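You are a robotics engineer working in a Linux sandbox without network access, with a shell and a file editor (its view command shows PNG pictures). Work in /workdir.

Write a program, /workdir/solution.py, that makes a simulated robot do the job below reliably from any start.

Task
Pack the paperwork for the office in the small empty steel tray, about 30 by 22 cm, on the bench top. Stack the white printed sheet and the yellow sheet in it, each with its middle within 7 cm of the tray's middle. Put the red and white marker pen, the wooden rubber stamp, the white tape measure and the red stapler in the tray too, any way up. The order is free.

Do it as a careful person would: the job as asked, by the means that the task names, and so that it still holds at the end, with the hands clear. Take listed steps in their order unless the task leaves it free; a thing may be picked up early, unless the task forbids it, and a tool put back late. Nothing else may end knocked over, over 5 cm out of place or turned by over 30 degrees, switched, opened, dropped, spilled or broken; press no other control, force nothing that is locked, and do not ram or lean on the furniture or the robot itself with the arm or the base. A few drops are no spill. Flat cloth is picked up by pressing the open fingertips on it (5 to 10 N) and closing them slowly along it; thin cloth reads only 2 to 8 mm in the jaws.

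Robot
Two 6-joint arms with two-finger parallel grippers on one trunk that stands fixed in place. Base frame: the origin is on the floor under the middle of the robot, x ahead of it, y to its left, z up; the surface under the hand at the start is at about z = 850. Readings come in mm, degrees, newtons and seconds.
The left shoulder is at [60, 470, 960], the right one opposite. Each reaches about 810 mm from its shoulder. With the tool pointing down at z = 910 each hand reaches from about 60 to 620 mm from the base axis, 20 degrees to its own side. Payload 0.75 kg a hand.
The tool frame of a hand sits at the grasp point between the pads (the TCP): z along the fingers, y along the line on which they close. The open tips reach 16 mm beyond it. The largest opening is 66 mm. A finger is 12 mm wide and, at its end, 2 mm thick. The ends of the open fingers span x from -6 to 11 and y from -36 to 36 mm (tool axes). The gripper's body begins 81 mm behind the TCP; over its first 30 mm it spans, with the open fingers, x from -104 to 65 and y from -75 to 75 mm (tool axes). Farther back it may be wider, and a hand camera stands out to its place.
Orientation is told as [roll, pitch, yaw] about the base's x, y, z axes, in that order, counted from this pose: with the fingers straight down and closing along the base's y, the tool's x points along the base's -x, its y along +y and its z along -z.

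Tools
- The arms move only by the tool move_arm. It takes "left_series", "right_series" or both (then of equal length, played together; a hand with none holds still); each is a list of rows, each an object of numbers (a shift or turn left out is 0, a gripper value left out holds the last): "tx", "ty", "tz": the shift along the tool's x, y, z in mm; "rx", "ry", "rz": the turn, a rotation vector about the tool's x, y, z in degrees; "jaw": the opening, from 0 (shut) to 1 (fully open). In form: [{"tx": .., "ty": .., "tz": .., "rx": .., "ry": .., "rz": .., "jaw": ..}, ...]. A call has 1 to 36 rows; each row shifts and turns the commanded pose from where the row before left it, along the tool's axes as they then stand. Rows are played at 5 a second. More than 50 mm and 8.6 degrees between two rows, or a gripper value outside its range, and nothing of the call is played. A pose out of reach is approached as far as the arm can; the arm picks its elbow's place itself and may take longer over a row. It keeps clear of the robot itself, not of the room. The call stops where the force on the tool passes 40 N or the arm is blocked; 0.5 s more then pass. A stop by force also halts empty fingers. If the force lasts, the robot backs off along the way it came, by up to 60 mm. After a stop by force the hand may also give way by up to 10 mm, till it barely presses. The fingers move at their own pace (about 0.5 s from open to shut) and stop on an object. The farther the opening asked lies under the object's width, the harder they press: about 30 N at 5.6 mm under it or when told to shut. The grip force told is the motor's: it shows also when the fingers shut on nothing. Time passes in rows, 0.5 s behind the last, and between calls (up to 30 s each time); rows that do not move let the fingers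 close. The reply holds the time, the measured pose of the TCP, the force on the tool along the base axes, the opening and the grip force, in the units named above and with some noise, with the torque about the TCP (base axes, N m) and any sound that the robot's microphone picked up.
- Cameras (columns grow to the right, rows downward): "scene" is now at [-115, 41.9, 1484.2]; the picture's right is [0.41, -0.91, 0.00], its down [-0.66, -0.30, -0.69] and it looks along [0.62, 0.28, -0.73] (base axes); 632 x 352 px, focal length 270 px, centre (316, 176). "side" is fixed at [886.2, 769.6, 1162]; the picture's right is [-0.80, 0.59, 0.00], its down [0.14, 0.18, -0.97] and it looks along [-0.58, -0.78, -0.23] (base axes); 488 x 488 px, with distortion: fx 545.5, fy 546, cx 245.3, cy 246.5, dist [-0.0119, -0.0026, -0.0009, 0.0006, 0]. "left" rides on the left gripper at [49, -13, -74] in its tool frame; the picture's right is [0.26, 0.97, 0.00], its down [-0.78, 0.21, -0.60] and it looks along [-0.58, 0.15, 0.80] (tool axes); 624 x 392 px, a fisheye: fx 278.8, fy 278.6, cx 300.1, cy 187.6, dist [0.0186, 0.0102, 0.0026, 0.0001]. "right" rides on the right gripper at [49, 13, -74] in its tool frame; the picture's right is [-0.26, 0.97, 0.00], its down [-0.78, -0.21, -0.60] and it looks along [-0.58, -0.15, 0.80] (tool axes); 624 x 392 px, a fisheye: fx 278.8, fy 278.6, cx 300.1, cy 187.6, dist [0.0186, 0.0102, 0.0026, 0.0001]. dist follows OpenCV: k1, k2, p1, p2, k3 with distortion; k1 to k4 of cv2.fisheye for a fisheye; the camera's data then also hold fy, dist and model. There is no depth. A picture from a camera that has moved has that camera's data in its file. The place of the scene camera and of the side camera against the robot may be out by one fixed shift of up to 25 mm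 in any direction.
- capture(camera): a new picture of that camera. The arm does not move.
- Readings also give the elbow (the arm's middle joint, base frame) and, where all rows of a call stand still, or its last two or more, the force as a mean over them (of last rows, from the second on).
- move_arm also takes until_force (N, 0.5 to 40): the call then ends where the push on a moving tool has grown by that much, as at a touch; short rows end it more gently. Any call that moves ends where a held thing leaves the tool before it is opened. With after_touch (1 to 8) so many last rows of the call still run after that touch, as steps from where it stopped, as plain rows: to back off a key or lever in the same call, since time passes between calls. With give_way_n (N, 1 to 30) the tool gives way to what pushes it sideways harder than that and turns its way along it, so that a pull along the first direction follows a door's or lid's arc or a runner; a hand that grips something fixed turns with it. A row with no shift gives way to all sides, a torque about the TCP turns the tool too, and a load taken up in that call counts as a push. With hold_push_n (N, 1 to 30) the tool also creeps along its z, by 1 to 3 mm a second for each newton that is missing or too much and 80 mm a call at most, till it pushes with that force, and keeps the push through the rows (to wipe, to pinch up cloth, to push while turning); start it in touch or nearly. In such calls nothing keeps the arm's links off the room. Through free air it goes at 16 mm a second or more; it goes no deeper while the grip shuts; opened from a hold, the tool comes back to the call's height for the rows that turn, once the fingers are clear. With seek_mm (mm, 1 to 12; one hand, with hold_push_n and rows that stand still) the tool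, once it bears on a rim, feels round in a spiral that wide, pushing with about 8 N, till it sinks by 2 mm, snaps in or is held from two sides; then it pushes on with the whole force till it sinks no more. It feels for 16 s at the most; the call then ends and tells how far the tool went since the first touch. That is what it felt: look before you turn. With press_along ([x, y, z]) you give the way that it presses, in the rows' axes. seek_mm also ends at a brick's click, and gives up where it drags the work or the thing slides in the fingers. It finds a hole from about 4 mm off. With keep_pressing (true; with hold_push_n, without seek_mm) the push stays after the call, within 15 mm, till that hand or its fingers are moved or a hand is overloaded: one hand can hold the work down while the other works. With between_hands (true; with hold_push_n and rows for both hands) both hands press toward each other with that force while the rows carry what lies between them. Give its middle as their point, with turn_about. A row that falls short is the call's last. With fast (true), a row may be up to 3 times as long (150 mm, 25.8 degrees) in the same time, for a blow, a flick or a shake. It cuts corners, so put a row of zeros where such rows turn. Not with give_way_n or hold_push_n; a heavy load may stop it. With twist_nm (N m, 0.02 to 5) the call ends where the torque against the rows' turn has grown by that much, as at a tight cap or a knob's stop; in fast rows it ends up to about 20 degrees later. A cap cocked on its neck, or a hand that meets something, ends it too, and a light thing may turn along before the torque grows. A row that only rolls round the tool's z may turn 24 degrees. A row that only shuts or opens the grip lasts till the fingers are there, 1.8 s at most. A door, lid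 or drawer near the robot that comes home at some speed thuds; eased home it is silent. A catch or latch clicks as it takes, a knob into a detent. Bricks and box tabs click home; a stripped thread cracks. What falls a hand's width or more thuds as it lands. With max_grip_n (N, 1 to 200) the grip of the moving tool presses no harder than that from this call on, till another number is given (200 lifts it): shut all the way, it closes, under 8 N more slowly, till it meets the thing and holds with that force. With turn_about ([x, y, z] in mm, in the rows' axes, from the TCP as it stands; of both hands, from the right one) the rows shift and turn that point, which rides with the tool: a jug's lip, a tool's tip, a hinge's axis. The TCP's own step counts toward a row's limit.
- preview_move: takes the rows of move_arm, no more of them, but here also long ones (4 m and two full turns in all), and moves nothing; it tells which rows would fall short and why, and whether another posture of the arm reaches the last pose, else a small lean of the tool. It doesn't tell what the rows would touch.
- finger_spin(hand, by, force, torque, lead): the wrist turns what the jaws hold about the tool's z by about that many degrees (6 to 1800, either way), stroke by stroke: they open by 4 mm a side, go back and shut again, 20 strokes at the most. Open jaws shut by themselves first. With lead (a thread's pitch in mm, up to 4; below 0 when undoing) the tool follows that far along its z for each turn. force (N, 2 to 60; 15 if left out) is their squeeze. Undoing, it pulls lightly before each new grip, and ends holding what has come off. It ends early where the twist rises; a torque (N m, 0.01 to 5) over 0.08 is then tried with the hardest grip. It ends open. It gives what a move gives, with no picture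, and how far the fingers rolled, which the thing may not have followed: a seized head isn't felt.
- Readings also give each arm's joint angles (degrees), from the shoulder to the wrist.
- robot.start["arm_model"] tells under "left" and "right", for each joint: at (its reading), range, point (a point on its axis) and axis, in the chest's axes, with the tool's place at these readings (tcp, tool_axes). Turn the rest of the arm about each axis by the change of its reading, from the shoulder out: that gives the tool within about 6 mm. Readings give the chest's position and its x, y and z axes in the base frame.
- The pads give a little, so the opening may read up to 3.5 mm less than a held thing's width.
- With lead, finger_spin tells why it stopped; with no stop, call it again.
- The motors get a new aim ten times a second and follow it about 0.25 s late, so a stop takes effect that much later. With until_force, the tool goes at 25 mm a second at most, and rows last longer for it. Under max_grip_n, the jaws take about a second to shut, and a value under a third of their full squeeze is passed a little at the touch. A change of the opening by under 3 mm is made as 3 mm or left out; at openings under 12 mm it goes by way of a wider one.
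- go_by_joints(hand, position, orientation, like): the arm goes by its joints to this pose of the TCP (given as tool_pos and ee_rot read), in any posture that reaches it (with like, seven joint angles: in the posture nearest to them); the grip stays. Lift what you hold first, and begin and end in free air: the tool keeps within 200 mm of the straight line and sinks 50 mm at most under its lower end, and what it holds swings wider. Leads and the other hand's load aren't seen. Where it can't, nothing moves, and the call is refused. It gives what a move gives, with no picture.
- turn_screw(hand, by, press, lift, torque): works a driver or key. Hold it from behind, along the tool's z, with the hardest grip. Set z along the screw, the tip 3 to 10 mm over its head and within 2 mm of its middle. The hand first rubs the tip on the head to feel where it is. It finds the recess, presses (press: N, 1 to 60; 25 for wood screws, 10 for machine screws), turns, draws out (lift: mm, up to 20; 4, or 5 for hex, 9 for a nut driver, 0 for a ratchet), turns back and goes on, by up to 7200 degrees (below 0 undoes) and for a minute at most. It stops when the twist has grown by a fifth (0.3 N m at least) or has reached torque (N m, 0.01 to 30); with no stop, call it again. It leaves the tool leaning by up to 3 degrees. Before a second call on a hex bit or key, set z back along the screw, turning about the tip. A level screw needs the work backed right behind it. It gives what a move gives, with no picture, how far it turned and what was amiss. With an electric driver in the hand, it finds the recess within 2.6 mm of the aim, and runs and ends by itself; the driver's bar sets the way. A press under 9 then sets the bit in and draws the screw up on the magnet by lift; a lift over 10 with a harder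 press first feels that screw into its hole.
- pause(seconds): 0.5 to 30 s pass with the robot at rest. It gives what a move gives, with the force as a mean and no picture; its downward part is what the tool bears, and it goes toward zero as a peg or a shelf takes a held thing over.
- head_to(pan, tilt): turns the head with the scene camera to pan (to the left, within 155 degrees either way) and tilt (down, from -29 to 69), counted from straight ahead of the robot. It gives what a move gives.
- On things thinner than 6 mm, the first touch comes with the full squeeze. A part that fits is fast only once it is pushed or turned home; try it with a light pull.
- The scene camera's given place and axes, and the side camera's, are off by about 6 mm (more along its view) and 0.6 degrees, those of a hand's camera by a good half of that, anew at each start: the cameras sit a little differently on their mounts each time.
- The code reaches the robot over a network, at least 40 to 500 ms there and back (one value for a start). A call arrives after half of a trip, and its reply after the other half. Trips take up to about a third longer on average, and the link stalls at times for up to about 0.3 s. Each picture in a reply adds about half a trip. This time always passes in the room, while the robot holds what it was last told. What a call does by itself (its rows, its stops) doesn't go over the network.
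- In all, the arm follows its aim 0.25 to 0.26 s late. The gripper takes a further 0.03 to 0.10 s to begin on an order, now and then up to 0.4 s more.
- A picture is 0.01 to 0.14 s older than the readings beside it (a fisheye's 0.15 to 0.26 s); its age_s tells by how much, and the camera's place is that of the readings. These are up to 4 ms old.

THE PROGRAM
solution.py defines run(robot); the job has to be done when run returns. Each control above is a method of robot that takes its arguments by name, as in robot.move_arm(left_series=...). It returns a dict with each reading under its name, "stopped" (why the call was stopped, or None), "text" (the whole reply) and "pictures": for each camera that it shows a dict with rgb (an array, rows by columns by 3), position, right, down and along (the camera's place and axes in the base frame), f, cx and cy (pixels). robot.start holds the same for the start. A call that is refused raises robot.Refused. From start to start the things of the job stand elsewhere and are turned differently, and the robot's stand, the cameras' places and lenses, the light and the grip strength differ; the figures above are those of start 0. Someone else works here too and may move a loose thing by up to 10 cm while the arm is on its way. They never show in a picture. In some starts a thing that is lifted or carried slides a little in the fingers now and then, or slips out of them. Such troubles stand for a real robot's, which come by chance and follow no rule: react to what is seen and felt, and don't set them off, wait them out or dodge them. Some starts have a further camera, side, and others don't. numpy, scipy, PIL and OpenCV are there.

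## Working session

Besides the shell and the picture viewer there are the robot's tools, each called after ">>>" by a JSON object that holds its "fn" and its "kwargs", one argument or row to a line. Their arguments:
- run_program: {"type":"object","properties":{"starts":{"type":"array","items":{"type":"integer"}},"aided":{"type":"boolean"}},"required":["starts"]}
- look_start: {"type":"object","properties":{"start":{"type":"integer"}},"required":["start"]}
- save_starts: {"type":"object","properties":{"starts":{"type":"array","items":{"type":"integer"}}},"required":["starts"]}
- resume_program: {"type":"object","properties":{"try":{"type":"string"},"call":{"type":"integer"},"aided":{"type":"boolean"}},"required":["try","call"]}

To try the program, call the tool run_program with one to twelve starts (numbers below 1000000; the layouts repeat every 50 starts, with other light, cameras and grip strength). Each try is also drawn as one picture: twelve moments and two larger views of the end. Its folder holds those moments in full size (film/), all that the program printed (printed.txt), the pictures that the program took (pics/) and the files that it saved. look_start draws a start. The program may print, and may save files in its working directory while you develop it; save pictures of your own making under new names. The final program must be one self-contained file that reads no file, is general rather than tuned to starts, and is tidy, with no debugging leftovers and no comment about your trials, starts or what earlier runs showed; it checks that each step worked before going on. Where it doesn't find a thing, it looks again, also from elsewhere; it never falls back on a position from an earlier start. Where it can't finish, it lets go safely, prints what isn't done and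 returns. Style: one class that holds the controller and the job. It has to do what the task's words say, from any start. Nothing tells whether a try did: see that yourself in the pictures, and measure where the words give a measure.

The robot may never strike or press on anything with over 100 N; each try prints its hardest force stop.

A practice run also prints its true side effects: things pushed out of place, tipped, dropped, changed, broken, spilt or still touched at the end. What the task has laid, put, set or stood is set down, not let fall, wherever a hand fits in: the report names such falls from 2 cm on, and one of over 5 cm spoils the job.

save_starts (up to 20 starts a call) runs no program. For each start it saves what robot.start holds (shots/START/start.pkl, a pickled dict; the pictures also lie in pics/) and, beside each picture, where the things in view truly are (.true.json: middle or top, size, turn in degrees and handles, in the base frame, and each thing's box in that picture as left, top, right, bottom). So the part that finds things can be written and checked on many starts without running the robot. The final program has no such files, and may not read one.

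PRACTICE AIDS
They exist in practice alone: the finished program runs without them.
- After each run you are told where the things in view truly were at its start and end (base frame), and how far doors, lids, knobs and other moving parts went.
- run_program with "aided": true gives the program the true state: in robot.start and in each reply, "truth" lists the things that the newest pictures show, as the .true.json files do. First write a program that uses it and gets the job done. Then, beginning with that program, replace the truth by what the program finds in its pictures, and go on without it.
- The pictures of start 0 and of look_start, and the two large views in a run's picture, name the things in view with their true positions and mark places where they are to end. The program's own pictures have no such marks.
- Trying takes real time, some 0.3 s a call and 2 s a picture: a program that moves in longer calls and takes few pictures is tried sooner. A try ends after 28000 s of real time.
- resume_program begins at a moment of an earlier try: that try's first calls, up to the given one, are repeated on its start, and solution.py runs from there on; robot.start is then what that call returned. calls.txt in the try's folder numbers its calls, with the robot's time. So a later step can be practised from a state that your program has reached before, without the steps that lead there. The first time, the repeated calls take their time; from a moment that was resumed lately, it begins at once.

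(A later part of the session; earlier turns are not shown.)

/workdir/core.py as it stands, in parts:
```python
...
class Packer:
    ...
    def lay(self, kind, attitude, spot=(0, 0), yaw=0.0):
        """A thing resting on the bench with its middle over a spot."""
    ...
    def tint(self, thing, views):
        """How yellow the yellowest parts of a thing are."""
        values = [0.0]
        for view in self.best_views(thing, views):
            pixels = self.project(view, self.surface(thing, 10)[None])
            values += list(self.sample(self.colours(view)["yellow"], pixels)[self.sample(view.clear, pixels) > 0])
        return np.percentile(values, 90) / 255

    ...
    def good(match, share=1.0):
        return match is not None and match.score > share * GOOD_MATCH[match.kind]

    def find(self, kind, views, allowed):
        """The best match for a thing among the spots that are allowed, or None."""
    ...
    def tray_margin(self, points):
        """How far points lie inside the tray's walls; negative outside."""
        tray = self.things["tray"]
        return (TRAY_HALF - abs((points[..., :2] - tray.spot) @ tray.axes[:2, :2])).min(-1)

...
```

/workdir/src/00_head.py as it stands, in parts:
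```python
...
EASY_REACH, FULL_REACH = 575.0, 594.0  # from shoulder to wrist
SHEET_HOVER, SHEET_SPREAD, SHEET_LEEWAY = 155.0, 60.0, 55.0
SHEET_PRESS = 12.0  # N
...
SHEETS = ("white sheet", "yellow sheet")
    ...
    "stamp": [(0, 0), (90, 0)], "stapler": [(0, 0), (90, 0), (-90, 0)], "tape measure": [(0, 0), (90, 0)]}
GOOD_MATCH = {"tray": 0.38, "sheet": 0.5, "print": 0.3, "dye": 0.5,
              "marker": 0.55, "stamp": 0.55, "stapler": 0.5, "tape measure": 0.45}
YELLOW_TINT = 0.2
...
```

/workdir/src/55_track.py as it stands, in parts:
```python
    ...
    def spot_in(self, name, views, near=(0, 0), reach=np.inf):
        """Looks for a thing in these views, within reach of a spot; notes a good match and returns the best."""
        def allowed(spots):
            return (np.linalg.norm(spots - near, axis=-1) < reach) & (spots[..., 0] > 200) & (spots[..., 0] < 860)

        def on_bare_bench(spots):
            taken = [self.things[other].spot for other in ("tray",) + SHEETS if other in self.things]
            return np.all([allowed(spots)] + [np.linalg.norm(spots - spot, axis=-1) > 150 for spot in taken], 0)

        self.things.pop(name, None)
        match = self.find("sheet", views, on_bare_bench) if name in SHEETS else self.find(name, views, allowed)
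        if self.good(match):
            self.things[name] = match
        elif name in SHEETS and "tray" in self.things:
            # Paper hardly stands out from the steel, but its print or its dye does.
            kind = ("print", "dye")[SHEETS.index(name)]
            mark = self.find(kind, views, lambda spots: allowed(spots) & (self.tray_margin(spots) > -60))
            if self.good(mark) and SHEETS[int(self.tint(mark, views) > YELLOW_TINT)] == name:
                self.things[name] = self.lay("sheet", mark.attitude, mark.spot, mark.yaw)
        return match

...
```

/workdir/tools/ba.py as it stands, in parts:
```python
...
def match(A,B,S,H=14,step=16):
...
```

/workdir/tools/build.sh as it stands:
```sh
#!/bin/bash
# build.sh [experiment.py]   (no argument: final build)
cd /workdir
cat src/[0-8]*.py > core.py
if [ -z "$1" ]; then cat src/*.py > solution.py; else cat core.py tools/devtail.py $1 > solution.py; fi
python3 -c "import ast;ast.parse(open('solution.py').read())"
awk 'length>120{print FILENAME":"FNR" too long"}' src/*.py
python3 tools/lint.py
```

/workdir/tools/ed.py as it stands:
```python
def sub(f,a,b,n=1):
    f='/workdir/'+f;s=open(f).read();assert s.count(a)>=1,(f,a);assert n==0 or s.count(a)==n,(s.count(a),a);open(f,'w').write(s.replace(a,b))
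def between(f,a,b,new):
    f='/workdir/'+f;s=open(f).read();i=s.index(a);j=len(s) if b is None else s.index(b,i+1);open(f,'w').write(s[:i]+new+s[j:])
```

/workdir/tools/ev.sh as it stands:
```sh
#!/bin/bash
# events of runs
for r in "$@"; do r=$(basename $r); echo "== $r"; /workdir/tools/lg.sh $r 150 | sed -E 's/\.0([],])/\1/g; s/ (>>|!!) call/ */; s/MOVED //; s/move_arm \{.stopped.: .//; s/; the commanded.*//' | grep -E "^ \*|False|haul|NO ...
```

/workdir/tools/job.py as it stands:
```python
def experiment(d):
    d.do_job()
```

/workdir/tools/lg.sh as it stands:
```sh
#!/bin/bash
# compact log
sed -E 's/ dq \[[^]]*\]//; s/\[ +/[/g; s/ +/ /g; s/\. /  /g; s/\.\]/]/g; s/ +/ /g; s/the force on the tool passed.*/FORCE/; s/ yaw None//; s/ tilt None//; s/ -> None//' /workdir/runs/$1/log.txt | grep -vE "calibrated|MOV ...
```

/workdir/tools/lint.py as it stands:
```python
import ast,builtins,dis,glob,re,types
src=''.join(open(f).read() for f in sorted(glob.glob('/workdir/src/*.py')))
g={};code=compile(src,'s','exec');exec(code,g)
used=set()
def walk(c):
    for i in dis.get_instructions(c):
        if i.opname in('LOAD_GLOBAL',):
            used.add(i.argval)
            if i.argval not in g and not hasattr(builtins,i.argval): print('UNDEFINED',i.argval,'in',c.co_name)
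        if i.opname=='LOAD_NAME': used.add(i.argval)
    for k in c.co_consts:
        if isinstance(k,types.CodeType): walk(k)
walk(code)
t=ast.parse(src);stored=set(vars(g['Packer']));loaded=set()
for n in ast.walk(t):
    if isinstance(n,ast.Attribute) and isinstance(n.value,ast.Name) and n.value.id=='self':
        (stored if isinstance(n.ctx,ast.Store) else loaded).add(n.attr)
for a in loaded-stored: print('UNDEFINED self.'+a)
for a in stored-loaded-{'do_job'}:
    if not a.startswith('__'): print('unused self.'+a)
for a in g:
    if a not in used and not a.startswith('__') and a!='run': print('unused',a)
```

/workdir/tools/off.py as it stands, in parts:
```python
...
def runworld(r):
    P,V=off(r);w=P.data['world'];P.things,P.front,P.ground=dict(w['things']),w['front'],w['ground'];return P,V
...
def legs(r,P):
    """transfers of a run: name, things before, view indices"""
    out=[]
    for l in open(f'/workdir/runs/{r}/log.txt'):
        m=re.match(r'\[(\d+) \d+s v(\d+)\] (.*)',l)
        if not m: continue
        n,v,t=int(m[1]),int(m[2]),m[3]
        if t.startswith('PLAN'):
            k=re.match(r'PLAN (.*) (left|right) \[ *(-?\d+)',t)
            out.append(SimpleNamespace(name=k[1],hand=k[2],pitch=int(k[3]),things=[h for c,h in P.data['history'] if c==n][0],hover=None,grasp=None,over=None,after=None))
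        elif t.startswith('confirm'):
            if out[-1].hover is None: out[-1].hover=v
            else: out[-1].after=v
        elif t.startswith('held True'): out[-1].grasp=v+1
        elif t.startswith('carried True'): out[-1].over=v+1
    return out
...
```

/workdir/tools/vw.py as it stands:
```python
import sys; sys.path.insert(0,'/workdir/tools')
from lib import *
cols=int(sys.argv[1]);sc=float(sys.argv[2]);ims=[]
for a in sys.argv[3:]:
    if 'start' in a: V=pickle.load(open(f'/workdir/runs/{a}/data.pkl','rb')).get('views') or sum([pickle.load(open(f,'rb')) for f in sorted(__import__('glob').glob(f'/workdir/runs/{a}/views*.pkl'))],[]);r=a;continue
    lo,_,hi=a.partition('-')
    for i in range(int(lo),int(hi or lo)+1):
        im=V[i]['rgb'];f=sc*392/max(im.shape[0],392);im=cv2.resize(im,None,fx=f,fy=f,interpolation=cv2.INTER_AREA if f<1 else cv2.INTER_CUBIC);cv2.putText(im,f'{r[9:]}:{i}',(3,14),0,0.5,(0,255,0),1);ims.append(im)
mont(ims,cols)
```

```bash
cd /workdir; sed -n 90,200p src/20_camera.py; tools/build.sh tools/job.py
```

```text
            patch = first[0][i - half:i + half + 1, j - half:j + half + 1]
            area = padded[i - half:i + half + 2 * search + 1, j - half:j + half + 2 * search + 1]
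            score = cv2.matchTemplate(area, patch, cv2.TM_CCOEFF_NORMED)
            u, v = np.unravel_index(score.argmax(), score.shape)
            peak = score[u, v]
            if peak < 0.55 or min(u, v) == 0 or max(u, v) == 2 * search:
                continue
            du, dv = (0.5 * (a - b) / (a + b - 2 * peak - 1e-6)
                      for a, b in (score[[u - 1, u + 1], v], score[u, [v - 1, v + 1]]))
            score[max(u - 2, 0):u + 3, max(v - 2, 0):v + 3] = 0
            if score.max() < peak - 0.15:
                pairs.append([[i, j], [i + u + du - search, j + v + dv - search]])
        return np.reshape(pairs, (-1, 2, 2))

    def calibrate(self, views):
        """Finds the joint offsets and camera errors under which all views agree on the bench's texture."""
        slack = np.zeros((len(views), 6))
        for search in (26, 6):
            textures = [self.bench_texture(view) for view in views]
            owners, rays = [], []
            for pair in combinations(range(len(views)), 2):
                cells = self.match_patches(textures[pair[0]], textures[pair[1]], search)
                points = np.insert(cells * CELL + MAP_ORIGIN, 2, BENCH, axis=2)
                owners += [pair] * len(cells)
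                rays += list(np.stack([(points[:, k] - views[n].place) @ views[n].axes for k, n in enumerate(pair)], 1))
            if len(owners) < 30:
                return False
            misses = self.adjust(views, slack, np.array(owners), np.array(rays))
            for view, own in zip(views, slack):
                view.place, view.axes = self.camera_pose(view, self.offsets[view.camera], own)
        return np.median(misses) < 2

    def adjust(self, views, slack, owners, rays):
        """Robust least squares on pairs of rays that should meet on the bench; returns by how much they miss."""
        cameras = list(self.offsets)
        spread = np.r_[np.ravel([OFFSET_SPREAD[camera in HANDS] for camera in cameras]),
                       np.tile(SLACK_SPREAD, len(views))]
        columns = np.array([np.r_[12 * cameras.index(view.camera) + np.arange(12),
                                  12 * len(cameras) + 6 * n + np.arange(6)] for n, view in enumerate(views)])[owners]

        def hits(nudge):
            poses = [self.camera_pose(view, self.offsets[view.camera] + nudge[:12], own + nudge[12:])
                     for view, own in zip(views, slack)]
            places, axes = (np.array(part)[owners] for part in zip(*poses))
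            ways = np.einsum("nkij,nkj->nki", axes, rays)
            return (places + ways * (BENCH - places[..., 2:]) / ways[..., 2:])[..., :2]

        for tolerance in (30, 15, 8, 4, 2, 1, 1, 1):
            spots = hits(np.zeros(18))
            errors = spots[:, 0] - spots[:, 1]
            misses = np.linalg.norm(errors, axis=1)
            slopes = np.zeros((len(owners), 2, len(spread)))
            for k, nudge in enumerate(np.eye(18) * 1e-3):
                change = (hits(nudge) - spots) * 1e3
                for end, sign in enumerate((1, -1)):
                    slopes[np.arange(len(owners)), :, columns[:, end, k]] += sign * change[:, end]
            weights = 1 / np.hypot(tolerance, misses)
            slopes = (slopes * weights[:, None, None]).reshape(-1, len(spread))
            values = np.r_[np.ravel(list(self.offsets.values())), slack.ravel()]
            values -= np.linalg.solve(slopes.T @ slopes + np.diag(spread ** -2),
                                      slopes.T @ (errors * weights[:, None]).ravel() + values / spread ** 2)
            self.offsets = dict(zip(cameras, values[:12 * len(cameras)].reshape(-1, 12)))
            slack[:] = values[12 * len(cameras):].reshape(-1, 6)
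        return misses

    def survey(self):
        """Looks over the whole bench with the head and with each hand."""
        for hand in HANDS:
            self.travel(hand, PARKED)
            self.set_opening(hand, FULL_OPENING)
        self.reply = self.robot.head_to(pan=3, tilt=48)
        views = [self.look("scene")]
        for hand, joints in product(HANDS, SURVEY):
            self.travel(hand, joints)
            views.append(self.look(hand))
        return views

    def look_around(self, spot):
        """Three views of a spot from above, with the nearer hand."""
        hand = HANDS[int(spot[1] < 0)]
        target = np.r_[spot, BENCH] - SHOULDER[hand]
        reach, heading = np.hypot(*target[:2]), np.degrees(np.arctan2(target[1], target[0]))
        views = []
        for aside, back, roll in ((-50, 40, -125), (0, 110, 0), (50, 40, 125))[::1 if self.goal[hand][5] < 0 else -1]:
            wrist = self.turn("z", heading) @ (np.clip(reach - back, 200, 505), aside, 285)
            x, y, z = target - wrist
            pan, tilt = np.degrees(np.arctan2((y, np.hypot(x, y)), (x, z)))
            axes = self.turn("z", pan) @ self.turn("y", tilt)
            joints = self.inverse(hand, SHOULDER[hand] + wrist + axes[:, 2] * HAND_LENGTH, axes)[0]
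            self.travel(hand, np.clip(np.r_[joints[:5], roll], JOINT_LOW, JOINT_HIGH))
            views.append(self.look(hand))
        return views
```

>>> {"fn": "run_program", "kwargs": {
  "starts": [50,51,54,55,57,59],
  "aided": true
}}

```text
start 50: the program ran to its end; ended at 404 s after 211 calls; force stops 0; side effects: none; picture: runs/027_start50/film.png
truly, at the start (base frame, mm): cube test sheet middle [360.0, -40.0, 850.0], its own corners [[443.0, 58.0, 850.0], [295.0, 71.0, 850.0], [277.0, -138.0, 850.0], [425.0, -151.0, 850.0]], 100% lying open; sample tray middle [390.0, 200.0, 872.0], turned 0.0 degrees; delivery note middle [360.0, 440.0, 850.0], its own corners [[421.0, 553.0, 850.0], [274.0, 535.0, 850.0], [299.0, 327.0, 850.0], [446.0, 345.0, 850.0]], 100% lying open; marker pen middle [537.0, -186.0, 859.0], turned -43.0 degrees; rubber stamp middle [254.0, -65.0, 889.0], turned -82.0 degrees; stapler middle [551.0, -12.0, 866.0], turned 137.0 degrees; tape measure middle [591.0, 243.0, 883.0], turned -91.0 degrees; stapler arm middle [550.0, -11.0, 891.0], turned to -0.0 degrees (shut 0.0, open 9.0); rebound hammer plunger middle [650.0, 318.0, 875.0], slid to -0.0 (shut 0.0, open 60.0); rebound hammer middle [650.0, 470.0, 877.0], turned -90.0 degrees; mould oil pot middle [680.0, 180.0, 872.0], turned -90.0 degrees
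truly, at the end (base frame, mm): cube test sheet middle [417.0, 196.0, 857.0], its own corners [[338.0, 292.0, 876.0], [297.0, 153.0, 854.0], [500.0, 98.0, 854.0], [536.0, 242.0, 854.0]], 100% lying open; sample tray middle [390.0, 200.0, 872.0], turned 0.0 degrees; delivery note middle [403.0, 198.0, 858.0], its own corners [[518.0, 142.0, 854.0], [492.0, 287.0, 854.0], [291.0, 254.0, 877.0], [310.0, 111.0, 854.0]], 100% lying open; marker pen middle [379.0, 196.0, 866.0], turned 14.0 degrees; rubber stamp middle [303.0, 155.0, 893.0], turned -61.0 degrees; stapler middle [435.0, 153.0, 871.0], turned 164.0 degrees; tape measure middle [461.0, 240.0, 888.0], turned -88.0 degrees; probe thermometer middle [290.0, -620.0, 860.0], turned -90.0 degrees; cover meter middle [400.0, -681.0, 893.0], turned -90.0 degrees; mould of fresh concrete middle [590.0, -500.0, 906.0], turned -90.0 degrees; mould of fresh concrete middle [590.0, -670.0, 906.0], turned -90.0 degrees; rebound hammer middle [650.0, 470.0, 877.0], turned -90.0 degrees; concrete cube middle [350.0, -850.0, 900.0], turned -90.0 degrees; stapler arm middle [434.0, 153.0, 896.0], turned to -0.0 degrees (shut 0.0, open 9.0); duster middle [365.0, 865.0, 863.0], its own corners [[426.0, 937.0, 852.0], [437.0, 862.0, 856.0], [282.0, 823.0, 851.0], [316.0, 918.0, 851.0]], 36% lying open; rebound hammer plunger middle [650.0, 318.0, 875.0], slid to -0.0 (shut 0.0, open 60.0)
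truly, parts that move: stapler arm turns from 0 (shut) to 9 (open) degrees: -0 at the start, -0 to -0 on the way, -0 at the end; rebound hammer plunger slides from 0 (shut) to 60 (open) mm: -0 at the start, -0 to -0 on the way, -0 at the end; bench scale tare button slides from 0 (shut) to 2 (open) mm: -0 at the start, -0 to -0 on the way, -0 at the end; ultrasonic pulse tester sliding probe slides from 0 (shut) to 46 (open) mm: 0 at the start, 0 to 0 on the way, 0 at the end; ultrasonic pulse tester power switch turns from 0 (shut) to 60 (open) degrees: 0 at the start, 0 to 0 on the way, 0 at the end; ultrasonic pulse tester pulse button slides from 0 (shut) to 4 (open) mm: -0 at the start, -0 to -0 on the way, -0 at the end; cube height gauge jaw slides from 0 (shut) to 80 (open) mm: 0.3 at the start, 0.3 to 0.3 on the way, 0.3 at the end; tag printer print button slides from 0 (shut) to 4 (open) mm: -0 at the start, -0 to -0 on the way, -0 at the end
Everything is in the tray.

start 51: the program ran to its end; ended at 344 s after 181 calls; force stops 1, the hardest at 40 N; side effects: none; picture: runs/027_start51/film.png
truly, at the start (base frame, mm): cube test sheet middle [360.0, -40.0, 850.0], its own corners [[443.0, 58.0, 850.0], [295.0, 71.0, 850.0], [277.0, -138.0, 850.0], [425.0, -151.0, 850.0]], 100% lying open; sample tray middle [390.0, 200.0, 872.0], turned 0.0 degrees; delivery note middle [360.0, 440.0, 850.0], its own corners [[421.0, 553.0, 850.0], [274.0, 535.0, 850.0], [299.0, 327.0, 850.0], [446.0, 345.0, 850.0]], 100% lying open; marker pen middle [416.0, -230.0, 859.0], turned -136.0 degrees; rubber stamp middle [287.0, -229.0, 889.0], turned 79.0 degrees; stapler middle [607.0, -15.0, 866.0], turned -90.0 degrees; tape measure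 middle [552.0, 370.0, 883.0], turned 42.0 degrees; stapler arm middle [607.0, -17.0, 891.0], turned to -0.0 degrees (shut 0.0, open 9.0); rebound hammer plunger middle [650.0, 317.0, 875.0], slid to -0.0 (shut 0.0, open 60.0); mould oil pot middle [680.0, 180.0, 872.0], turned -90.0 degrees; rebound hammer middle [650.0, 470.0, 877.0], turned -90.0 degrees
truly, at the end (base frame, mm): cube test sheet middle [393.0, 190.0, 855.0], its own corners [[283.0, 254.0, 854.0], [298.0, 107.0, 854.0], [498.0, 121.0, 854.0], [492.0, 269.0, 854.0]], 100% lying open; sample tray middle [390.0, 200.0, 872.0], turned 0.0 degrees; delivery note middle [353.0, 220.0, 857.0], its own corners [[455.0, 158.0, 854.0], [436.0, 305.0, 854.0], [249.0, 280.0, 857.0], [271.0, 134.0, 854.0]], 92% lying open; marker pen middle [286.0, 177.0, 863.0], turned -90.0 degrees; rubber stamp middle [472.0, 159.0, 893.0], turned 173.0 degrees; stapler middle [380.0, 222.0, 874.0], turned -94.0 degrees; tape measure middle [462.0, 228.0, 888.0], turned 16.0 degrees; probe thermometer middle [290.0, -620.0, 860.0], turned -90.0 degrees; cover meter middle [400.0, -681.0, 893.0], turned -90.0 degrees; mould of fresh concrete middle [590.0, -500.0, 906.0], turned -90.0 degrees; mould of fresh concrete middle [590.0, -670.0, 906.0], turned -90.0 degrees; stapler arm middle [381.0, 222.0, 899.0], turned to -0.0 degrees (shut 0.0, open 9.0); rebound hammer middle [650.0, 470.0, 877.0], turned -90.0 degrees; concrete cube middle [350.0, -850.0, 900.0], turned -90.0 degrees; bench scale tare button middle [694.0, -360.0, 914.0], slid to -0.0 (shut 0.0, open 2.0); rebound hammer plunger middle [650.0, 317.0, 875.0], slid to -0.0 (shut 0.0, open 60.0)
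truly, parts that move: stapler arm turns from 0 (shut) to 9 (open) degrees: -0 at the start, -0 to -0 on the way, -0 at the end; rebound hammer plunger slides from 0 (shut) to 60 (open) mm: -0 at the start, -0 to -0 on the way, -0 at the end; bench scale tare button slides from 0 (shut) to 2 (open) mm: -0 at the start, -0 to -0 on the way, -0 at the end; ultrasonic pulse tester sliding probe slides from 0 (shut) to 46 (open) mm: 0 at the start, 0 to 0 on the way, 0 at the end; ultrasonic pulse tester power switch turns from 0 (shut) to 60 (open) degrees: 0 at the start, 0 to 0 on the way, 0 at the end; ultrasonic pulse tester pulse button slides from 0 (shut) to 4 (open) mm: -0 at the start, -0 to -0 on the way, -0 at the end; cube height gauge jaw slides from 0 (shut) to 80 (open) mm: 0.3 at the start, 0.3 to 0.3 on the way, 0.3 at the end; tag printer print button slides from 0 (shut) to 4 (open) mm: -0 at the start, -0 to -0 on the way, -0 at the end
Everything is in the tray.

start 54: the program ran to its end; ended at 454 s after 225 calls; force stops 0; side effects: none; picture: runs/027_start54/film.png
truly, at the start (base frame, mm): cube test sheet middle [360.0, -140.0, 850.0], its own corners [[443.0, -42.0, 850.0], [295.0, -29.0, 850.0], [277.0, -238.0, 850.0], [425.0, -251.0, 850.0]], 100% lying open; sample tray middle [390.0, 100.0, 872.0], turned 0.0 degrees; delivery note middle [360.0, 340.0, 850.0], its own corners [[421.0, 453.0, 850.0], [274.0, 435.0, 850.0], [299.0, 227.0, 850.0], [446.0, 245.0, 850.0]], 100% lying open; marker pen middle [434.0, -409.0, 859.0], turned 70.0 degrees; rubber stamp middle [301.0, -287.0, 889.0], turned 130.0 degrees; stapler middle [591.0, -146.0, 866.0], turned 116.0 degrees; tape measure middle [581.0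, 188.0, 883.0], turned -95.0 degrees; stapler arm middle [590.0, -145.0, 891.0], turned to -0.0 degrees (shut 0.0, open 9.0)
truly, at the end (base frame, mm): cube test sheet middle [418.0, 95.0, 855.0], its own corners [[521.0, 19.0, 854.0], [523.0, 167.0, 854.0], [316.0, 172.0, 854.0], [312.0, 24.0, 854.0]], 100% lying open; sample tray middle [390.0, 100.0, 872.0], turned 0.0 degrees; delivery note middle [409.0, 101.0, 857.0], its own corners [[520.0, 40.0, 854.0], [499.0, 186.0, 854.0], [304.0, 169.0, 854.0], [311.0, 21.0, 854.0]], 99% lying open; marker pen middle [304.0, 84.0, 864.0], turned 96.0 degrees; rubber stamp middle [474.0, 44.0, 894.0], turned 163.0 degrees; stapler middle [372.0, 116.0, 872.0], turned 120.0 degrees; tape measure middle [464.0, 130.0, 888.0], turned -105.0 degrees; probe thermometer middle [290.0, -720.0, 860.0], turned -90.0 degrees; mould of fresh concrete middle [590.0, -600.0, 906.0], turned -90.0 degrees; duster middle [365.0, 765.0, 863.0], its own corners [[427.0, 837.0, 852.0], [437.0, 762.0, 856.0], [282.0, 723.0, 851.0], [316.0, 818.0, 851.0]], 36% lying open; cover meter middle [400.0, -781.0, 893.0], turned -90.0 degrees; rebound hammer middle [650.0, 370.0, 877.0], turned -90.0 degrees; bench scale tare button middle [694.0, -460.0, 914.0], slid to -0.0 (shut 0.0, open 2.0); mould of fresh concrete middle [590.0, -770.0, 906.0], turned -90.0 degrees; stapler arm middle [371.0, 117.0, 897.0], turned to -0.0 degrees (shut 0.0, open 9.0)
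truly, parts that move: stapler arm turns from 0 (shut) to 9 (open) degrees: -0 at the start, -0 to -0 on the way, -0 at the end; bench scale tare button slides from 0 (shut) to 2 (open) mm: -0 at the start, -0 to -0 on the way, -0 at the end; rebound hammer plunger slides from 0 (shut) to 60 (open) mm: -0 at the start, -0 to -0 on the way, -0 at the end; ultrasonic pulse tester sliding probe slides from 0 (shut) to 46 (open) mm: 0 at the start, 0 to 0 on the way, 0 at the end; ultrasonic pulse tester power switch turns from 0 (shut) to 60 (open) degrees: 0 at the start, 0 to 0 on the way, 0 at the end; ultrasonic pulse tester pulse button slides from 0 (shut) to 4 (open) mm: -0 at the start, -0 to -0 on the way, -0 at the end; cube height gauge jaw slides from 0 (shut) to 80 (open) mm: 0.3 at the start, 0.3 to 0.3 on the way, 0.3 at the end; tag printer lid turns from 0 (shut) to 85 (open) degrees: -0 at the start, -0 to -0 on the way, -0 at the end
Everything is in the tray.

start 55: the program ran to its end; ended at 485 s after 229 calls; force stops 5, the hardest at 40 N; side effects: none; picture: runs/027_start55/film.png
truly, at the start (base frame, mm): cube test sheet middle [410.0, -90.0, 850.0], its own corners [[493.0, 8.0, 850.0], [345.0, 21.0, 850.0], [327.0, -188.0, 850.0], [475.0, -201.0, 850.0]], 100% lying open; sample tray middle [440.0, 150.0, 872.0], turned 0.0 degrees; delivery note middle [410.0, 390.0, 850.0], its own corners [[471.0, 503.0, 850.0], [324.0, 485.0, 850.0], [349.0, 277.0, 850.0], [496.0, 295.0, 850.0]], 100% lying open; marker pen middle [581.0, -308.0, 859.0], turned 13.0 degrees; rubber stamp middle [338.0, -262.0, 889.0], turned -70.0 degrees; stapler middle [678.0, -137.0, 866.0], turned -172.0 degrees; tape measure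 middle [749.0, 217.0, 883.0], turned 28.0 degrees
truly, at the end (base frame, mm): cube test sheet middle [483.0, 129.0, 855.0], its own corners [[585.0, 56.0, 860.0], [586.0, 204.0, 860.0], [376.0, 200.0, 854.0], [384.0, 52.0, 859.0]], 99% lying open; sample tray middle [440.0, 150.0, 872.0], turned 0.0 degrees; delivery note middle [462.0, 144.0, 859.0], its own corners [[570.0, 83.0, 856.0], [549.0, 230.0, 855.0], [354.0, 203.0, 855.0], [373.0, 59.0, 870.0]], 95% lying open; marker pen middle [368.0, 112.0, 864.0], turned 44.0 degrees; rubber stamp middle [528.0, 95.0, 896.0], turned -41.0 degrees; stapler middle [390.0, 190.0, 872.0], turned -166.0 degrees; tape measure middle [520.0, 178.0, 888.0], turned 59.0 degrees; probe thermometer middle [340.0, -670.0, 860.0], turned -90.0 degrees; cover meter middle [450.0, -731.0, 893.0], turned -90.0 degrees; mould of fresh concrete middle [640.0, -550.0, 906.0], turned -90.0 degrees; stapler arm middle [388.0, 190.0, 897.0], turned to -0.0 degrees (shut 0.0, open 9.0); duster middle [415.0, 815.0, 863.0], its own corners [[476.0, 887.0, 852.0], [487.0, 812.0, 856.0], [332.0, 773.0, 851.0], [366.0, 868.0, 851.0]], 36% lying open; mould of fresh concrete middle [640.0, -720.0, 906.0], turned -90.0 degrees; rebound hammer middle [700.0, 420.0, 877.0], turned -90.0 degrees; concrete cube middle [400.0, -900.0, 900.0], turned -90.0 degrees; bench scale tare button middle [744.0, -410.0, 914.0], slid to -0.0 (shut 0.0, open 2.0)
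truly, parts that move: bench scale tare button slides from 0 (shut) to 2 (open) mm: -0 at the start, -0 to -0 on the way, -0 at the end; rebound hammer plunger slides from 0 (shut) to 60 (open) mm: -0 at the start, -0 to -0 on the way, -0 at the end; ultrasonic pulse tester sliding probe slides from 0 (shut) to 46 (open) mm: 0 at the start, 0 to 0 on the way, 0 at the end; stapler arm turns from 0 (shut) to 9 (open) degrees: -0 at the start, -0 to -0 on the way, -0 at the end; ultrasonic pulse tester power switch turns from 0 (shut) to 60 (open) degrees: 0 at the start, 0 to 0 on the way, 0 at the end; ultrasonic pulse tester pulse button slides from 0 (shut) to 4 (open) mm: -0 at the start, -0 to -0 on the way, -0 at the end; cube height gauge jaw slides from 0 (shut) to 80 (open) mm: 0.3 at the start, 0.3 to 0.3 on the way, 0.3 at the end; tag printer print button slides from 0 (shut) to 4 (open) mm: -0 at the start, -0 to -0 on the way, -0 at the end
Everything is in the tray.

start 57: the program ran to its end; ended at 474 s after 228 calls; force stops 2, the hardest at 40 N; side effects: none; picture: runs/027_start57/film.png
truly, at the start (base frame, mm): cube test sheet middle [360.0, -90.0, 850.0], its own corners [[443.0, 8.0, 850.0], [295.0, 21.0, 850.0], [277.0, -188.0, 850.0], [425.0, -201.0, 850.0]], 100% lying open; sample tray middle [390.0, 150.0, 872.0], turned 0.0 degrees; delivery note middle [360.0, 390.0, 850.0], its own corners [[421.0, 503.0, 850.0], [274.0, 485.0, 850.0], [299.0, 277.0, 850.0], [446.0, 295.0, 850.0]], 100% lying open; marker pen middle [451.0, -326.0, 859.0], turned 125.0 degrees; rubber stamp middle [335.0, -269.0, 889.0], turned -64.0 degrees; stapler middle [591.0, -237.0, 866.0], turned 74.0 degrees; tape measure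 middle [541.0, 350.0, 883.0], turned 75.0 degrees; stapler arm middle [591.0, -236.0, 891.0], turned to -0.0 degrees (shut 0.0, open 9.0); rebound hammer plunger middle [650.0, 267.0, 875.0], slid to -0.0 (shut 0.0, open 60.0); mould oil pot middle [680.0, 130.0, 872.0], turned -90.0 degrees
truly, at the end (base frame, mm): cube test sheet middle [417.0, 153.0, 855.0], its own corners [[322.0, 236.0, 857.0], [308.0, 88.0, 854.0], [514.0, 71.0, 854.0], [526.0, 219.0, 854.0]], 100% lying open; sample tray middle [390.0, 150.0, 872.0], turned 0.0 degrees; delivery note middle [415.0, 154.0, 858.0], its own corners [[507.0, 74.0, 854.0], [518.0, 221.0, 855.0], [322.0, 234.0, 858.0], [315.0, 86.0, 854.0]], 95% lying open; marker pen middle [306.0, 135.0, 863.0], turned 90.0 degrees; rubber stamp middle [476.0, 98.0, 894.0], turned -23.0 degrees; stapler middle [347.0, 130.0, 871.0], turned 89.0 degrees; tape measure middle [463.0, 190.0, 888.0], turned 59.0 degrees; probe thermometer middle [290.0, -670.0, 860.0], turned -90.0 degrees; mould of fresh concrete middle [590.0, -550.0, 906.0], turned -90.0 degrees; cover meter middle [400.0, -731.0, 893.0], turned -90.0 degrees; mould of fresh concrete middle [590.0, -720.0, 906.0], turned -90.0 degrees; rebound hammer middle [650.0, 420.0, 877.0], turned -90.0 degrees; duster middle [365.0, 815.0, 863.0], its own corners [[427.0, 887.0, 852.0], [437.0, 812.0, 856.0], [282.0, 773.0, 851.0], [316.0, 868.0, 851.0]], 36% lying open; bench scale tare button middle [694.0, -410.0, 914.0], slid to -0.0 (shut 0.0, open 2.0); stapler arm middle [347.0, 131.0, 896.0], turned to -0.0 degrees (shut 0.0, open 9.0); concrete cube middle [350.0, -900.0, 900.0], turned -90.0 degrees
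truly, parts that move: stapler arm turns from 0 (shut) to 9 (open) degrees: -0 at the start, -0 to -0 on the way, -0 at the end; rebound hammer plunger slides from 0 (shut) to 60 (open) mm: -0 at the start, -0 to -0 on the way, -0 at the end; bench scale tare button slides from 0 (shut) to 2 (open) mm: -0 at the start, -0 to -0 on the way, -0 at the end; ultrasonic pulse tester sliding probe slides from 0 (shut) to 46 (open) mm: 0 at the start, 0 to 0 on the way, 0 at the end; ultrasonic pulse tester power switch turns from 0 (shut) to 60 (open) degrees: 0 at the start, 0 to 0 on the way, 0 at the end; ultrasonic pulse tester pulse button slides from 0 (shut) to 4 (open) mm: -0 at the start, -0 to -0 on the way, -0 at the end; cube height gauge jaw slides from 0 (shut) to 80 (open) mm: 0.3 at the start, 0.3 to 0.3 on the way, 0.3 at the end; tag printer lid turns from 0 (shut) to 85 (open) degrees: -0 at the start, -0 to -0 on the way, -0 at the end
Everything is in the tray.

start 59: the program ran to its end; ended at 397 s after 190 calls; force stops 3, the hardest at 40 N; side effects: none; picture: runs/027_start59/film.png
truly, at the start (base frame, mm): cube test sheet middle [360.0, -90.0, 850.0], its own corners [[443.0, 8.0, 850.0], [295.0, 21.0, 850.0], [277.0, -188.0, 850.0], [425.0, -201.0, 850.0]], 100% lying open; sample tray middle [390.0, 150.0, 872.0], turned 0.0 degrees; delivery note middle [360.0, 390.0, 850.0], its own corners [[421.0, 503.0, 850.0], [274.0, 485.0, 850.0], [299.0, 277.0, 850.0], [446.0, 295.0, 850.0]], 100% lying open; marker pen middle [568.0, -239.0, 859.0], turned -52.0 degrees; rubber stamp middle [287.0, -353.0, 889.0], turned 35.0 degrees; stapler middle [623.0, -49.0, 866.0], turned -30.0 degrees; tape measure middle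 [597.0, 231.0, 883.0], turned -36.0 degrees; stapler arm middle [624.0, -50.0, 891.0], turned to -0.0 degrees (shut 0.0, open 9.0); rebound hammer plunger middle [650.0, 267.0, 875.0], slid to -0.0 (shut 0.0, open 60.0); mould oil pot middle [680.0, 130.0, 872.0], turned -90.0 degrees
truly, at the end (base frame, mm): cube test sheet middle [403.0, 154.0, 855.0], its own corners [[317.0, 246.0, 854.0], [286.0, 101.0, 854.0], [493.0, 64.0, 854.0], [516.0, 211.0, 854.0]], 100% lying open; sample tray middle [390.0, 150.0, 872.0], turned 0.0 degrees; delivery note middle [401.0, 149.0, 857.0], its own corners [[506.0, 77.0, 854.0], [501.0, 225.0, 855.0], [300.0, 225.0, 858.0], [296.0, 77.0, 854.0]], 100% lying open; marker pen middle [319.0, 106.0, 864.0], turned 46.0 degrees; rubber stamp middle [292.0, 150.0, 893.0], turned 60.0 degrees; stapler middle [446.0, 105.0, 871.0], turned -2.0 degrees; tape measure middle [462.0, 187.0, 888.0], turned -45.0 degrees; probe thermometer middle [290.0, -670.0, 860.0], turned -90.0 degrees; mould of fresh concrete middle [590.0, -550.0, 906.0], turned -90.0 degrees; cover meter middle [400.0, -731.0, 893.0], turned -90.0 degrees; mould of fresh concrete middle [590.0, -720.0, 906.0], turned -90.0 degrees; duster middle [365.0, 815.0, 863.0], its own corners [[427.0, 887.0, 852.0], [437.0, 812.0, 856.0], [282.0, 773.0, 851.0], [316.0, 868.0, 851.0]], 36% lying open; rebound hammer middle [650.0, 420.0, 877.0], turned -90.0 degrees; bench scale tare button middle [694.0, -410.0, 914.0], slid to -0.0 (shut 0.0, open 2.0); concrete cube middle [350.0, -900.0, 900.0], turned -90.0 degrees
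truly, parts that move: stapler arm turns from 0 (shut) to 9 (open) degrees: -0 at the start, -0 to -0 on the way, -0 at the end; rebound hammer plunger slides from 0 (shut) to 60 (open) mm: -0 at the start, -0 to -0 on the way, -0 at the end; bench scale tare button slides from 0 (shut) to 2 (open) mm: -0 at the start, -0 to -0 on the way, -0 at the end; ultrasonic pulse tester sliding probe slides from 0 (shut) to 46 (open) mm: 0 at the start, 0 to 0 on the way, 0 at the end; ultrasonic pulse tester power switch turns from 0 (shut) to 60 (open) degrees: 0 at the start, 0 to 0 on the way, 0 at the end; ultrasonic pulse tester pulse button slides from 0 (shut) to 4 (open) mm: -0 at the start, -0 to -0 on the way, -0 at the end; cube height gauge jaw slides from 0 (shut) to 80 (open) mm: 0.3 at the start, 0.3 to 0.3 on the way, 0.3 at the end; tag printer lid turns from 0 (shut) to 85 (open) degrees: -0 at the start, -0 to -0 on the way, -0 at the end
Everything is in the tray.
```

```bash
cd /workdir; N=24 tools/ev.sh runs/027_* | grep -v "spot .* sheet True" | grep -v "check tray"
```

```text
== 027_start50
 * 72 stopped in row 2 (left hand): the held thing left the tool
 * 94 stopped in row 8 (left hand): the held thing left the tool
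 * 128 marker pen [537, -185, 859] -> [576, -99, 858] yaw -43.0 -> -27.0 tilt 162
[131 258s v39] confirm marker False [538 -191] yaw 320 att 0 score 0.00 | truth d [-38 -92] z 858.0 yaw -27.0 tilt 162 shift [0 0] [-28 -36]
[137 270s v42] spot marker True [576 -106] yaw 333 att 0 score 0.89 | truth d [0 -7] z 858.0 yaw -27.0 tilt 162
[137 270s v42] PLAN marker right [40 0 0] 8.49 False [300 30] 27 3s
 * 186 marker pen [361, 248, 864] -> [363, 247, 874] yaw 32.0 -> 24.0 tilt 157
 * 187 marker pen [363, 247, 874] -> [379, 195, 867] yaw 24.0 -> 15.0 tilt 115
== 027_start51
 * 160 stopped in row 3 (right hand): FORCE
== 027_start54
[83 157s v31] spot white sheet False None
[112 229s v37] spot yellow sheet False None
[118 242s v40] spot yellow sheet False None
[155 310s v48] confirm marker False [301 82] yaw 101 att 0 score 0.38 | truth d [-3 -2] z 864.0 yaw 97.0 tilt 36 shift [-16.5 -3 ] [-20 -4]
[164 331s v51] spot marker True [299 83] yaw 97 att 0 score 0.59 | truth d [-5 -1] z 864.0 yaw 97.0 tilt 36
 * 169 stapler [591, -146, 866] -> [664, -125, 866] yaw 116.0 -> 83.0 tilt 0
[173 356s v52] held False right at [589.5 -137.8 899.7] err [5.2 0.7 4.8] [0.7 -1 -0.7] F [-4.5, -3, 1.6] w 0.0 16.3
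[182 373s v55] spot stapler True [664 -123] yaw 82 att 0 score 0.87 | truth d [0 2] z 866.0 yaw 83.0 tilt 0
== 027_start55
[85 177s v32] spot white sheet False None
 * 99 stopped in row 2 (left hand): the held thing left the tool
[119 259s v41] spot yellow sheet False None
 * 129 stopped in row 7 (left hand): FORCE
 * 130 stopped in row 4 (left hand): FORCE
[132 284s v43] hauled left at [726.4 210.1 921.7] err [3.2 0.8 13.1] [0.1 -1.2 -0.3] F [24.8, -13.1, -6.8] w 32.2 31.2
[141 300s v45] confirm tape measure False [512 177] yaw 66 att 0 score 0.00 | truth d [-8 -1] z 888.0 yaw 57.0 tilt 1 shift [0 0] [0 0]
[147 313s v48] spot tape measure True [523 176] yaw 57 att 0 score 0.67 | truth d [3 -2] z 888.0 yaw 57.0 tilt 1
 * 165 stopped in row 1 (right hand): FORCE
 * 168 stopped in row 4 (right hand): FORCE
 * 170 stapler [678, -137, 866] -> [686, -119, 866] yaw -172.0 -> -177.0 tilt 0
 * 171 stapler [686, -119, 866] -> [709, -67, 866] yaw -177.0 -> 167.0 tilt 0
[174 371s v54] confirm stapler False [676 -140] yaw 184 att 0 score 0.00 | truth d [-33 -73] z 866.0 yaw 167.0 tilt 0 shift [0 0] [-70 62]
[182 388s v57] spot stapler True [707 -69] yaw 167 att 0 score 0.84 | truth d [-2 -2] z 866.0 yaw 167.0 tilt 0
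[219 458s v66] confirm stamp False [532 93] yaw 146 att 0 score 0.36 | truth d [4 -2] z 896.0 yaw -41.0 tilt 5 shift [6 0] [32 14]
 * 220 stopped in row 5 (right hand): FORCE
[227 477s v69] spot stamp True [528 95] yaw 140 att 0 score 0.79 | truth d [0 0] z 896.0 yaw -41.0 tilt 5
== 027_start57
 * 72 stopped in row 4 (left hand): the held thing left the tool
 * 155 stopped in row 7 (right hand): the held thing left the tool
[155 322s v44] lifted False right at [585.9 -232.3 954.6] err [0 0 0] [0 0 0] F [-2.4, -1.3, -1] w 0.0 25.7
[155 322s v44] delivered False right at [585.9 -232.3 954.6] err [0 0 0] [0 0 0] F [-2.4, -1.3, -1] w 0.0 25.7
[164 339s v47] spot stapler True [585 -236] yaw 71 att 0 score 0.81 | truth d [-7 6] z 866.0 yaw 71.0 tilt 0
 * 168 stapler [592, -242, 866] -> [535, -257, 866] yaw 71.0 -> 84.0 tilt 0
[172 358s v48] held False right at [585.7 -235 893.3] err [-0.7 -1.4 -2.6] [0 0 -0.5] F [-2.9, -2.1, 3] w 0.0 23.7
 * 172 stapler [535, -257, 866] -> [527, -256, 866] yaw 84.0 -> 85.0 tilt 0
[181 377s v51] spot stapler True [523 -249] yaw 85 att 0 score 0.78 | truth d [-4 7] z 866.0 yaw 85.0 tilt 0
 * 200 stopped in row 3 (right hand): FORCE
[218 446s v59] confirm stamp False [474 111] yaw 150 att 0 score 0.70 | truth d [-2 13] z 894.0 yaw -23.0 tilt 1 shift [6 13.5] [8 14]
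 * 219 stopped in row 3 (right hand): FORCE
[226 466s v62] spot stamp True [469 102] yaw 157 att 0 score 0.80 | truth d [-7 4] z 894.0 yaw -23.0 tilt 1
== 027_start59
 * 154 stopped in row 5 (left hand): FORCE
 * 155 stopped in row 4 (left hand): FORCE
 * 157 stopped in row 5 (left hand): FORCE
[157 333s v44] hauled left at [594.2 -49.1 890.1] err [0 0 0] [0 0 0] F [-18.7, 24.4, 2.6] w 31.0 31.7
 * 163 marker pen [318, 108, 865] -> [323, 102, 863] yaw 45.0 -> 46.0 tilt 54
```

```bash
cd /workdir && tools/lg.sh 027_start54 170 | grep -E "sheet|tint|deliv" | head -30;  tools/lg.sh 027_start55 170 | grep -E "sheet|tint|deliv" | head -30; python3 tools/vw.py 4 0.6 027_start54 31 37-40 027_start55 32 41-42
```

```text
[63 87s v28] spot white sheet True [354 341] yaw 98 att 0 score 0.83 | truth d [-6 481] z 850.0 open 1.0 top 851.0
[63 87s v28] spot yellow sheet True [359 -142] yaw 86 att 0 score 0.72 | truth d [-1 -482] z 850.0 open 1.0 top 851.0
[63 87s v28] tint sheet 0.83 0.3
[63 87s v28] tint sheet 0.72 0.0
[63 87s v28] PLAN white sheet right [25 0 0] 1.56 True [379 92] -85 3s
[67 123s v29] confirm white sheet True [359 -142] yaw 86 att 0 score 0.48 | truth d [-1 -2] z 850.0 open 1.0 top 851.0 shift [0 0] [0 0]
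[83 157s v31] spot white sheet False None
[92 178s v34] tint print 0.42 0.0
[92 178s v34] spot white sheet True [380 93] yaw 2 att 0 score 0.00 | truth d [-12 -1] z 859.0 open 1.0 top 868.0
[92 178s v34] PLAN yellow sheet left [0 0 0] 0.0 True [387 100] -89 3s
[96 190s v35] confirm yellow sheet True [354 341] yaw 98 att 0 score 0.89 | truth d [-6 1] z 850.0 open 1.0 top 851.0 shift [0 0] [0 0]
 >> call 107 MOVED cube test sheet [394.0, 93.0, 857.0] -> [411.0, 94.0, 858.0]
[112 229s v37] spot yellow sheet False None
[118 242s v40] spot yellow sheet False None
[63 93s v28] spot white sheet True [414 390] yaw 96 att 0 score 0.85 | truth d [4 480] z 850.0 open 1.0 top 851.0
[63 93s v28] spot yellow sheet True [410 -90] yaw 84 att 0 score 0.84 | truth d [0 -480] z 850.0 open 1.0 top 851.0
[63 93s v28] tint sheet 0.85 0.29
[63 93s v28] tint sheet 0.84 0.0
[63 93s v28] PLAN white sheet left [-35 0 0] 4.76 True [442 141] 275 3s
[68 134s v29] confirm white sheet True [412 -90] yaw 84 att 0 score 0.92 | truth d [2 0] z 850.0 open 1.0 top 851.0 shift [1.5 0 ] [2 0]
 >> call 71 MOVED cube test sheet [412.0, -91.0, 850.0] -> [413.0, -82.0, 852.0]
[85 177s v32] spot white sheet False None
[91 191s v35] tint print 0.66 0.0
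[91 191s v35] spot white sheet True [453 135] yaw 357 att 0 score 0.00 | truth d [-5 -5] z 861.0 open 0.98 top 879.0
[91 191s v35] PLAN yellow sheet left [0 0 0] 0.0 True [442 149] 267 3s
[95 200s v36] confirm yellow sheet True [414 390] yaw 97 att 0 score 0.88 | truth d [4 0] z 850.0 open 1.0 top 851.0 shift [0 0] [0 0]
 >> call 101 MOVED delivery note [409.0, 391.0, 852.0] -> [416.0, 390.0, 853.0]
 >> call 108 MOVED cube test sheet [458.0, 140.0, 860.0] -> [470.0, 141.0, 862.0]
 >> call 109 MOVED cube test sheet [470.0, 141.0, 862.0] -> [479.0, 139.0, 860.0]
[113 245s v38] tint dye 0.59 0.7
[113 245s v38] spot yellow sheet True [499 123] yaw 98 att 0 score 0.00 | truth d [41 -29] z 867.0 open 0.96 top 892.0
[119 259s v41] spot yellow sheet False None
 >> call 136 MOVED cube test sheet [480.0, 137.0, 861.0] -> [486.0, 130.0, 864.0]
 >> call 136 MOVED delivery note [459.0, 153.0, 865.0] -> [465.0, 146.0, 866.0]
```

View /workdir/view/m.png

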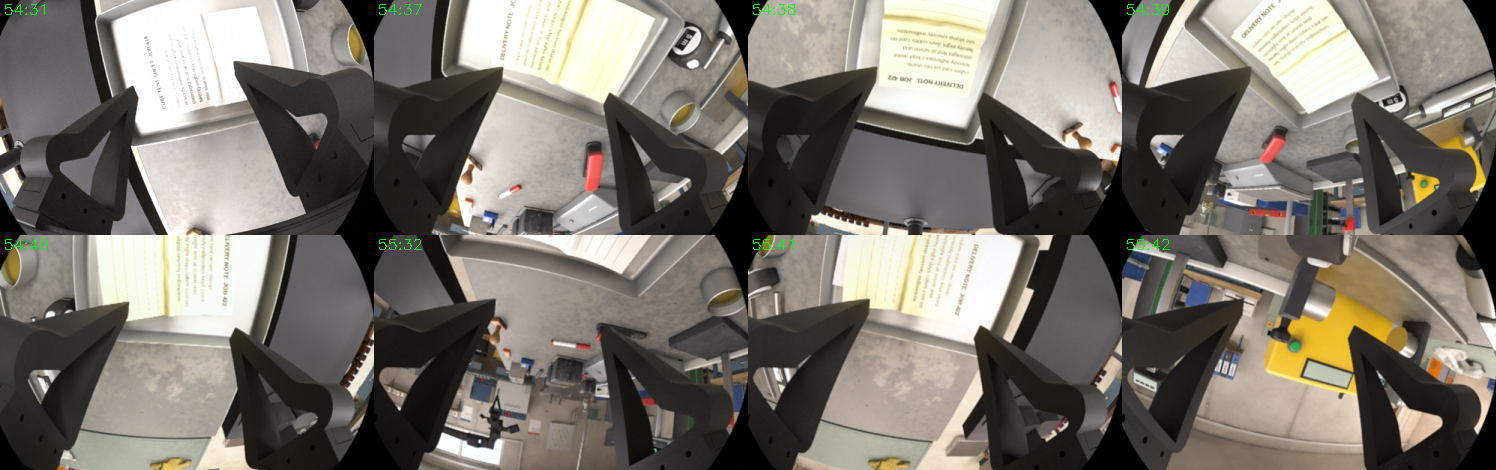

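```bash
cd /workdir && python3 - <<'E'
import sys; sys.path.insert(0,'tools')
from ed import *
between('src/55_track.py','            kind = ("print", "dye")[','        return match','''            for kind in ("print", "dye"):
                mark = self.find(kind, views, lambda spots: allowed(spots) & (self.tray_margin(spots) > -60))
                if self.good(mark) and SHEETS[int(self.tint(mark, views) > YELLOW_TINT)] == name:
                    self.things[name] = self.lay("sheet", mark.attitude, mark.spot, mark.yaw)
''')
sub('src/00_head.py','"dye": 0.5,','"dye": 0.62,')
sub('src/00_head.py','155.0, 60.0, 55.0','155.0, 60.0, 62.0')
E
cat > tools/evsheet.py <<'E'
import sys; sys.path.insert(0,'tools')
from off import *
cv2.setNumThreads(1)
for r in sys.argv[1:]:
    r=os.path.basename(r);P,V=runworld(r);o=r[4:]
    last=-9
    for l in open(f'runs/{r}/log.txt'):
        m=re.match(r'\[(\d+) \d+s v(\d+)\] spot (\w+ sheet)',l)
        if not m or int(m[2])<=28: continue
        v=int(m[2]);n=m[3];vs=V[v-3:v+1] if last==(v-3,n) else [V[v]];last=(v,n)
        t=np.array(V[v].truth['cube test sheet' if n[0]=='w' else 'delivery note']['centre'][:2]);T=P.things['tray'].spot
        o+=f' |{n[0]}{len(vs)}'
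        for k in ('print','dye')[:1+(n[0]=='y')]:
            mk=P.find(k,vs,lambda s:(np.linalg.norm(s-T,axis=-1)<130)&(P.tray_margin(s)>-60))
            o+=f' {k[0]}:-' if mk is None else f' {k[0]}:{mk.score:.2f} t{P.tint(mk,vs):.1f} e{np.linalg.norm(mk.spot-t):.0f} d{np.linalg.norm(mk.spot-T):.0f}'
    print(o,flush=True)
E
python3 tools/evsheet.py runs/025_* runs/027_start5[014] > /tmp/a & python3 tools/evsheet.py runs/026_* runs/027_start5[579] > /tmp/b; wait; cat /tmp/a /tmp/b
```

```text
start26 |w1 p:0.63 t0.0 e18 d20 |y1 p:0.66 t0.9 e23 d30 d:0.71 t0.9 e45 d53
start27 |w1 p:- |w4 p:0.35 t0.0 e13 d16 |y1 p:0.59 t1.0 e14 d15 d:0.71 t0.9 e11 d21
start28 |w1 p:0.69 t0.0 e3 d9 |y1 p:0.50 t0.9 e16 d32 d:0.69 t0.9 e18 d35
start29 |w1 p:0.67 t0.0 e27 d20 |y1 p:0.62 t0.9 e15 d20 d:0.75 t0.8 e10 d20
start30 |w1 p:0.60 t0.0 e24 d10 |y1 p:0.53 t0.9 e12 d19 d:0.72 t0.9 e15 d29
start31 |w1 p:0.60 t0.0 e13 d1 |y1 p:0.56 t1.0 e13 d24 d:0.76 t1.0 e1 d10
start50 |w1 p:0.78 t0.0 e13 d18 |y1 p:0.58 t0.9 e34 d33 d:0.72 t0.9 e17 d24
start51 |w1 p:0.60 t0.0 e9 d4 |y1 p:0.58 t1.0 e59 d19 d:0.76 t1.0 e12 d30
start54 |w1 p:- |w4 p:0.42 t0.0 e12 d10 |y1 p:0.56 t0.5 e10 d19 d:0.41 t0.5 e46 d58 |y4 p:0.54 t0.6 e7 d13 d:0.34 t0.5 e54 d42
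start32 |w1 p:0.77 t0.0 e6 d19 |y1 p:0.64 t0.9 e8 d24 d:0.71 t0.9 e13 d34
start33 |w1 p:0.68 t0.0 e14 d18 |y1 p:0.67 t0.9 e22 d23 d:0.77 t0.9 e12 d10
start34 |w1 p:0.73 t0.0 e18 d14 |y1 p:0.43 t0.9 e22 d25 d:0.75 t0.9 e8 d4
start35 |w1 p:0.73 t0.0 e16 d18 |y1 p:0.61 t0.9 e7 d17 d:0.64 t0.9 e7 d7
start36 |w1 p:0.69 t0.0 e17 d24 |y1 p:0.66 t0.8 e4 d18 d:0.69 t0.8 e12 d28
start37 |w1 p:0.63 t0.0 e7 d12 |y1 p:0.71 t0.8 e8 d5 d:0.64 t0.8 e17 d8
start55 |w1 p:0.00 t0.0 e49 d54 |w4 p:0.66 t0.0 e7 d18 |y1 p:0.69 t0.7 e7 d20 d:0.59 t0.7 e50 d63 |y4 p:0.59 t0.7 e5 d18 d:0.49 t0.7 e4 d21
start57 |w1 p:0.62 t0.0 e17 d17 |y1 p:0.64 t1.0 e10 d21 d:0.81 t1.0 e3 d27
start59 |w1 p:0.64 t0.0 e11 d5 |y1 p:0.75 t0.9 e10 d10 d:0.79 t0.9 e11 d18
```

```bash
cd /workdir; tools/build.sh tools/job.py; rm -f runs/00[3-9]*/data.pkl.bak; df -h /workdir | tail -1
```

```text
/dev/vda        252G  3.9G   78G   5% /
```

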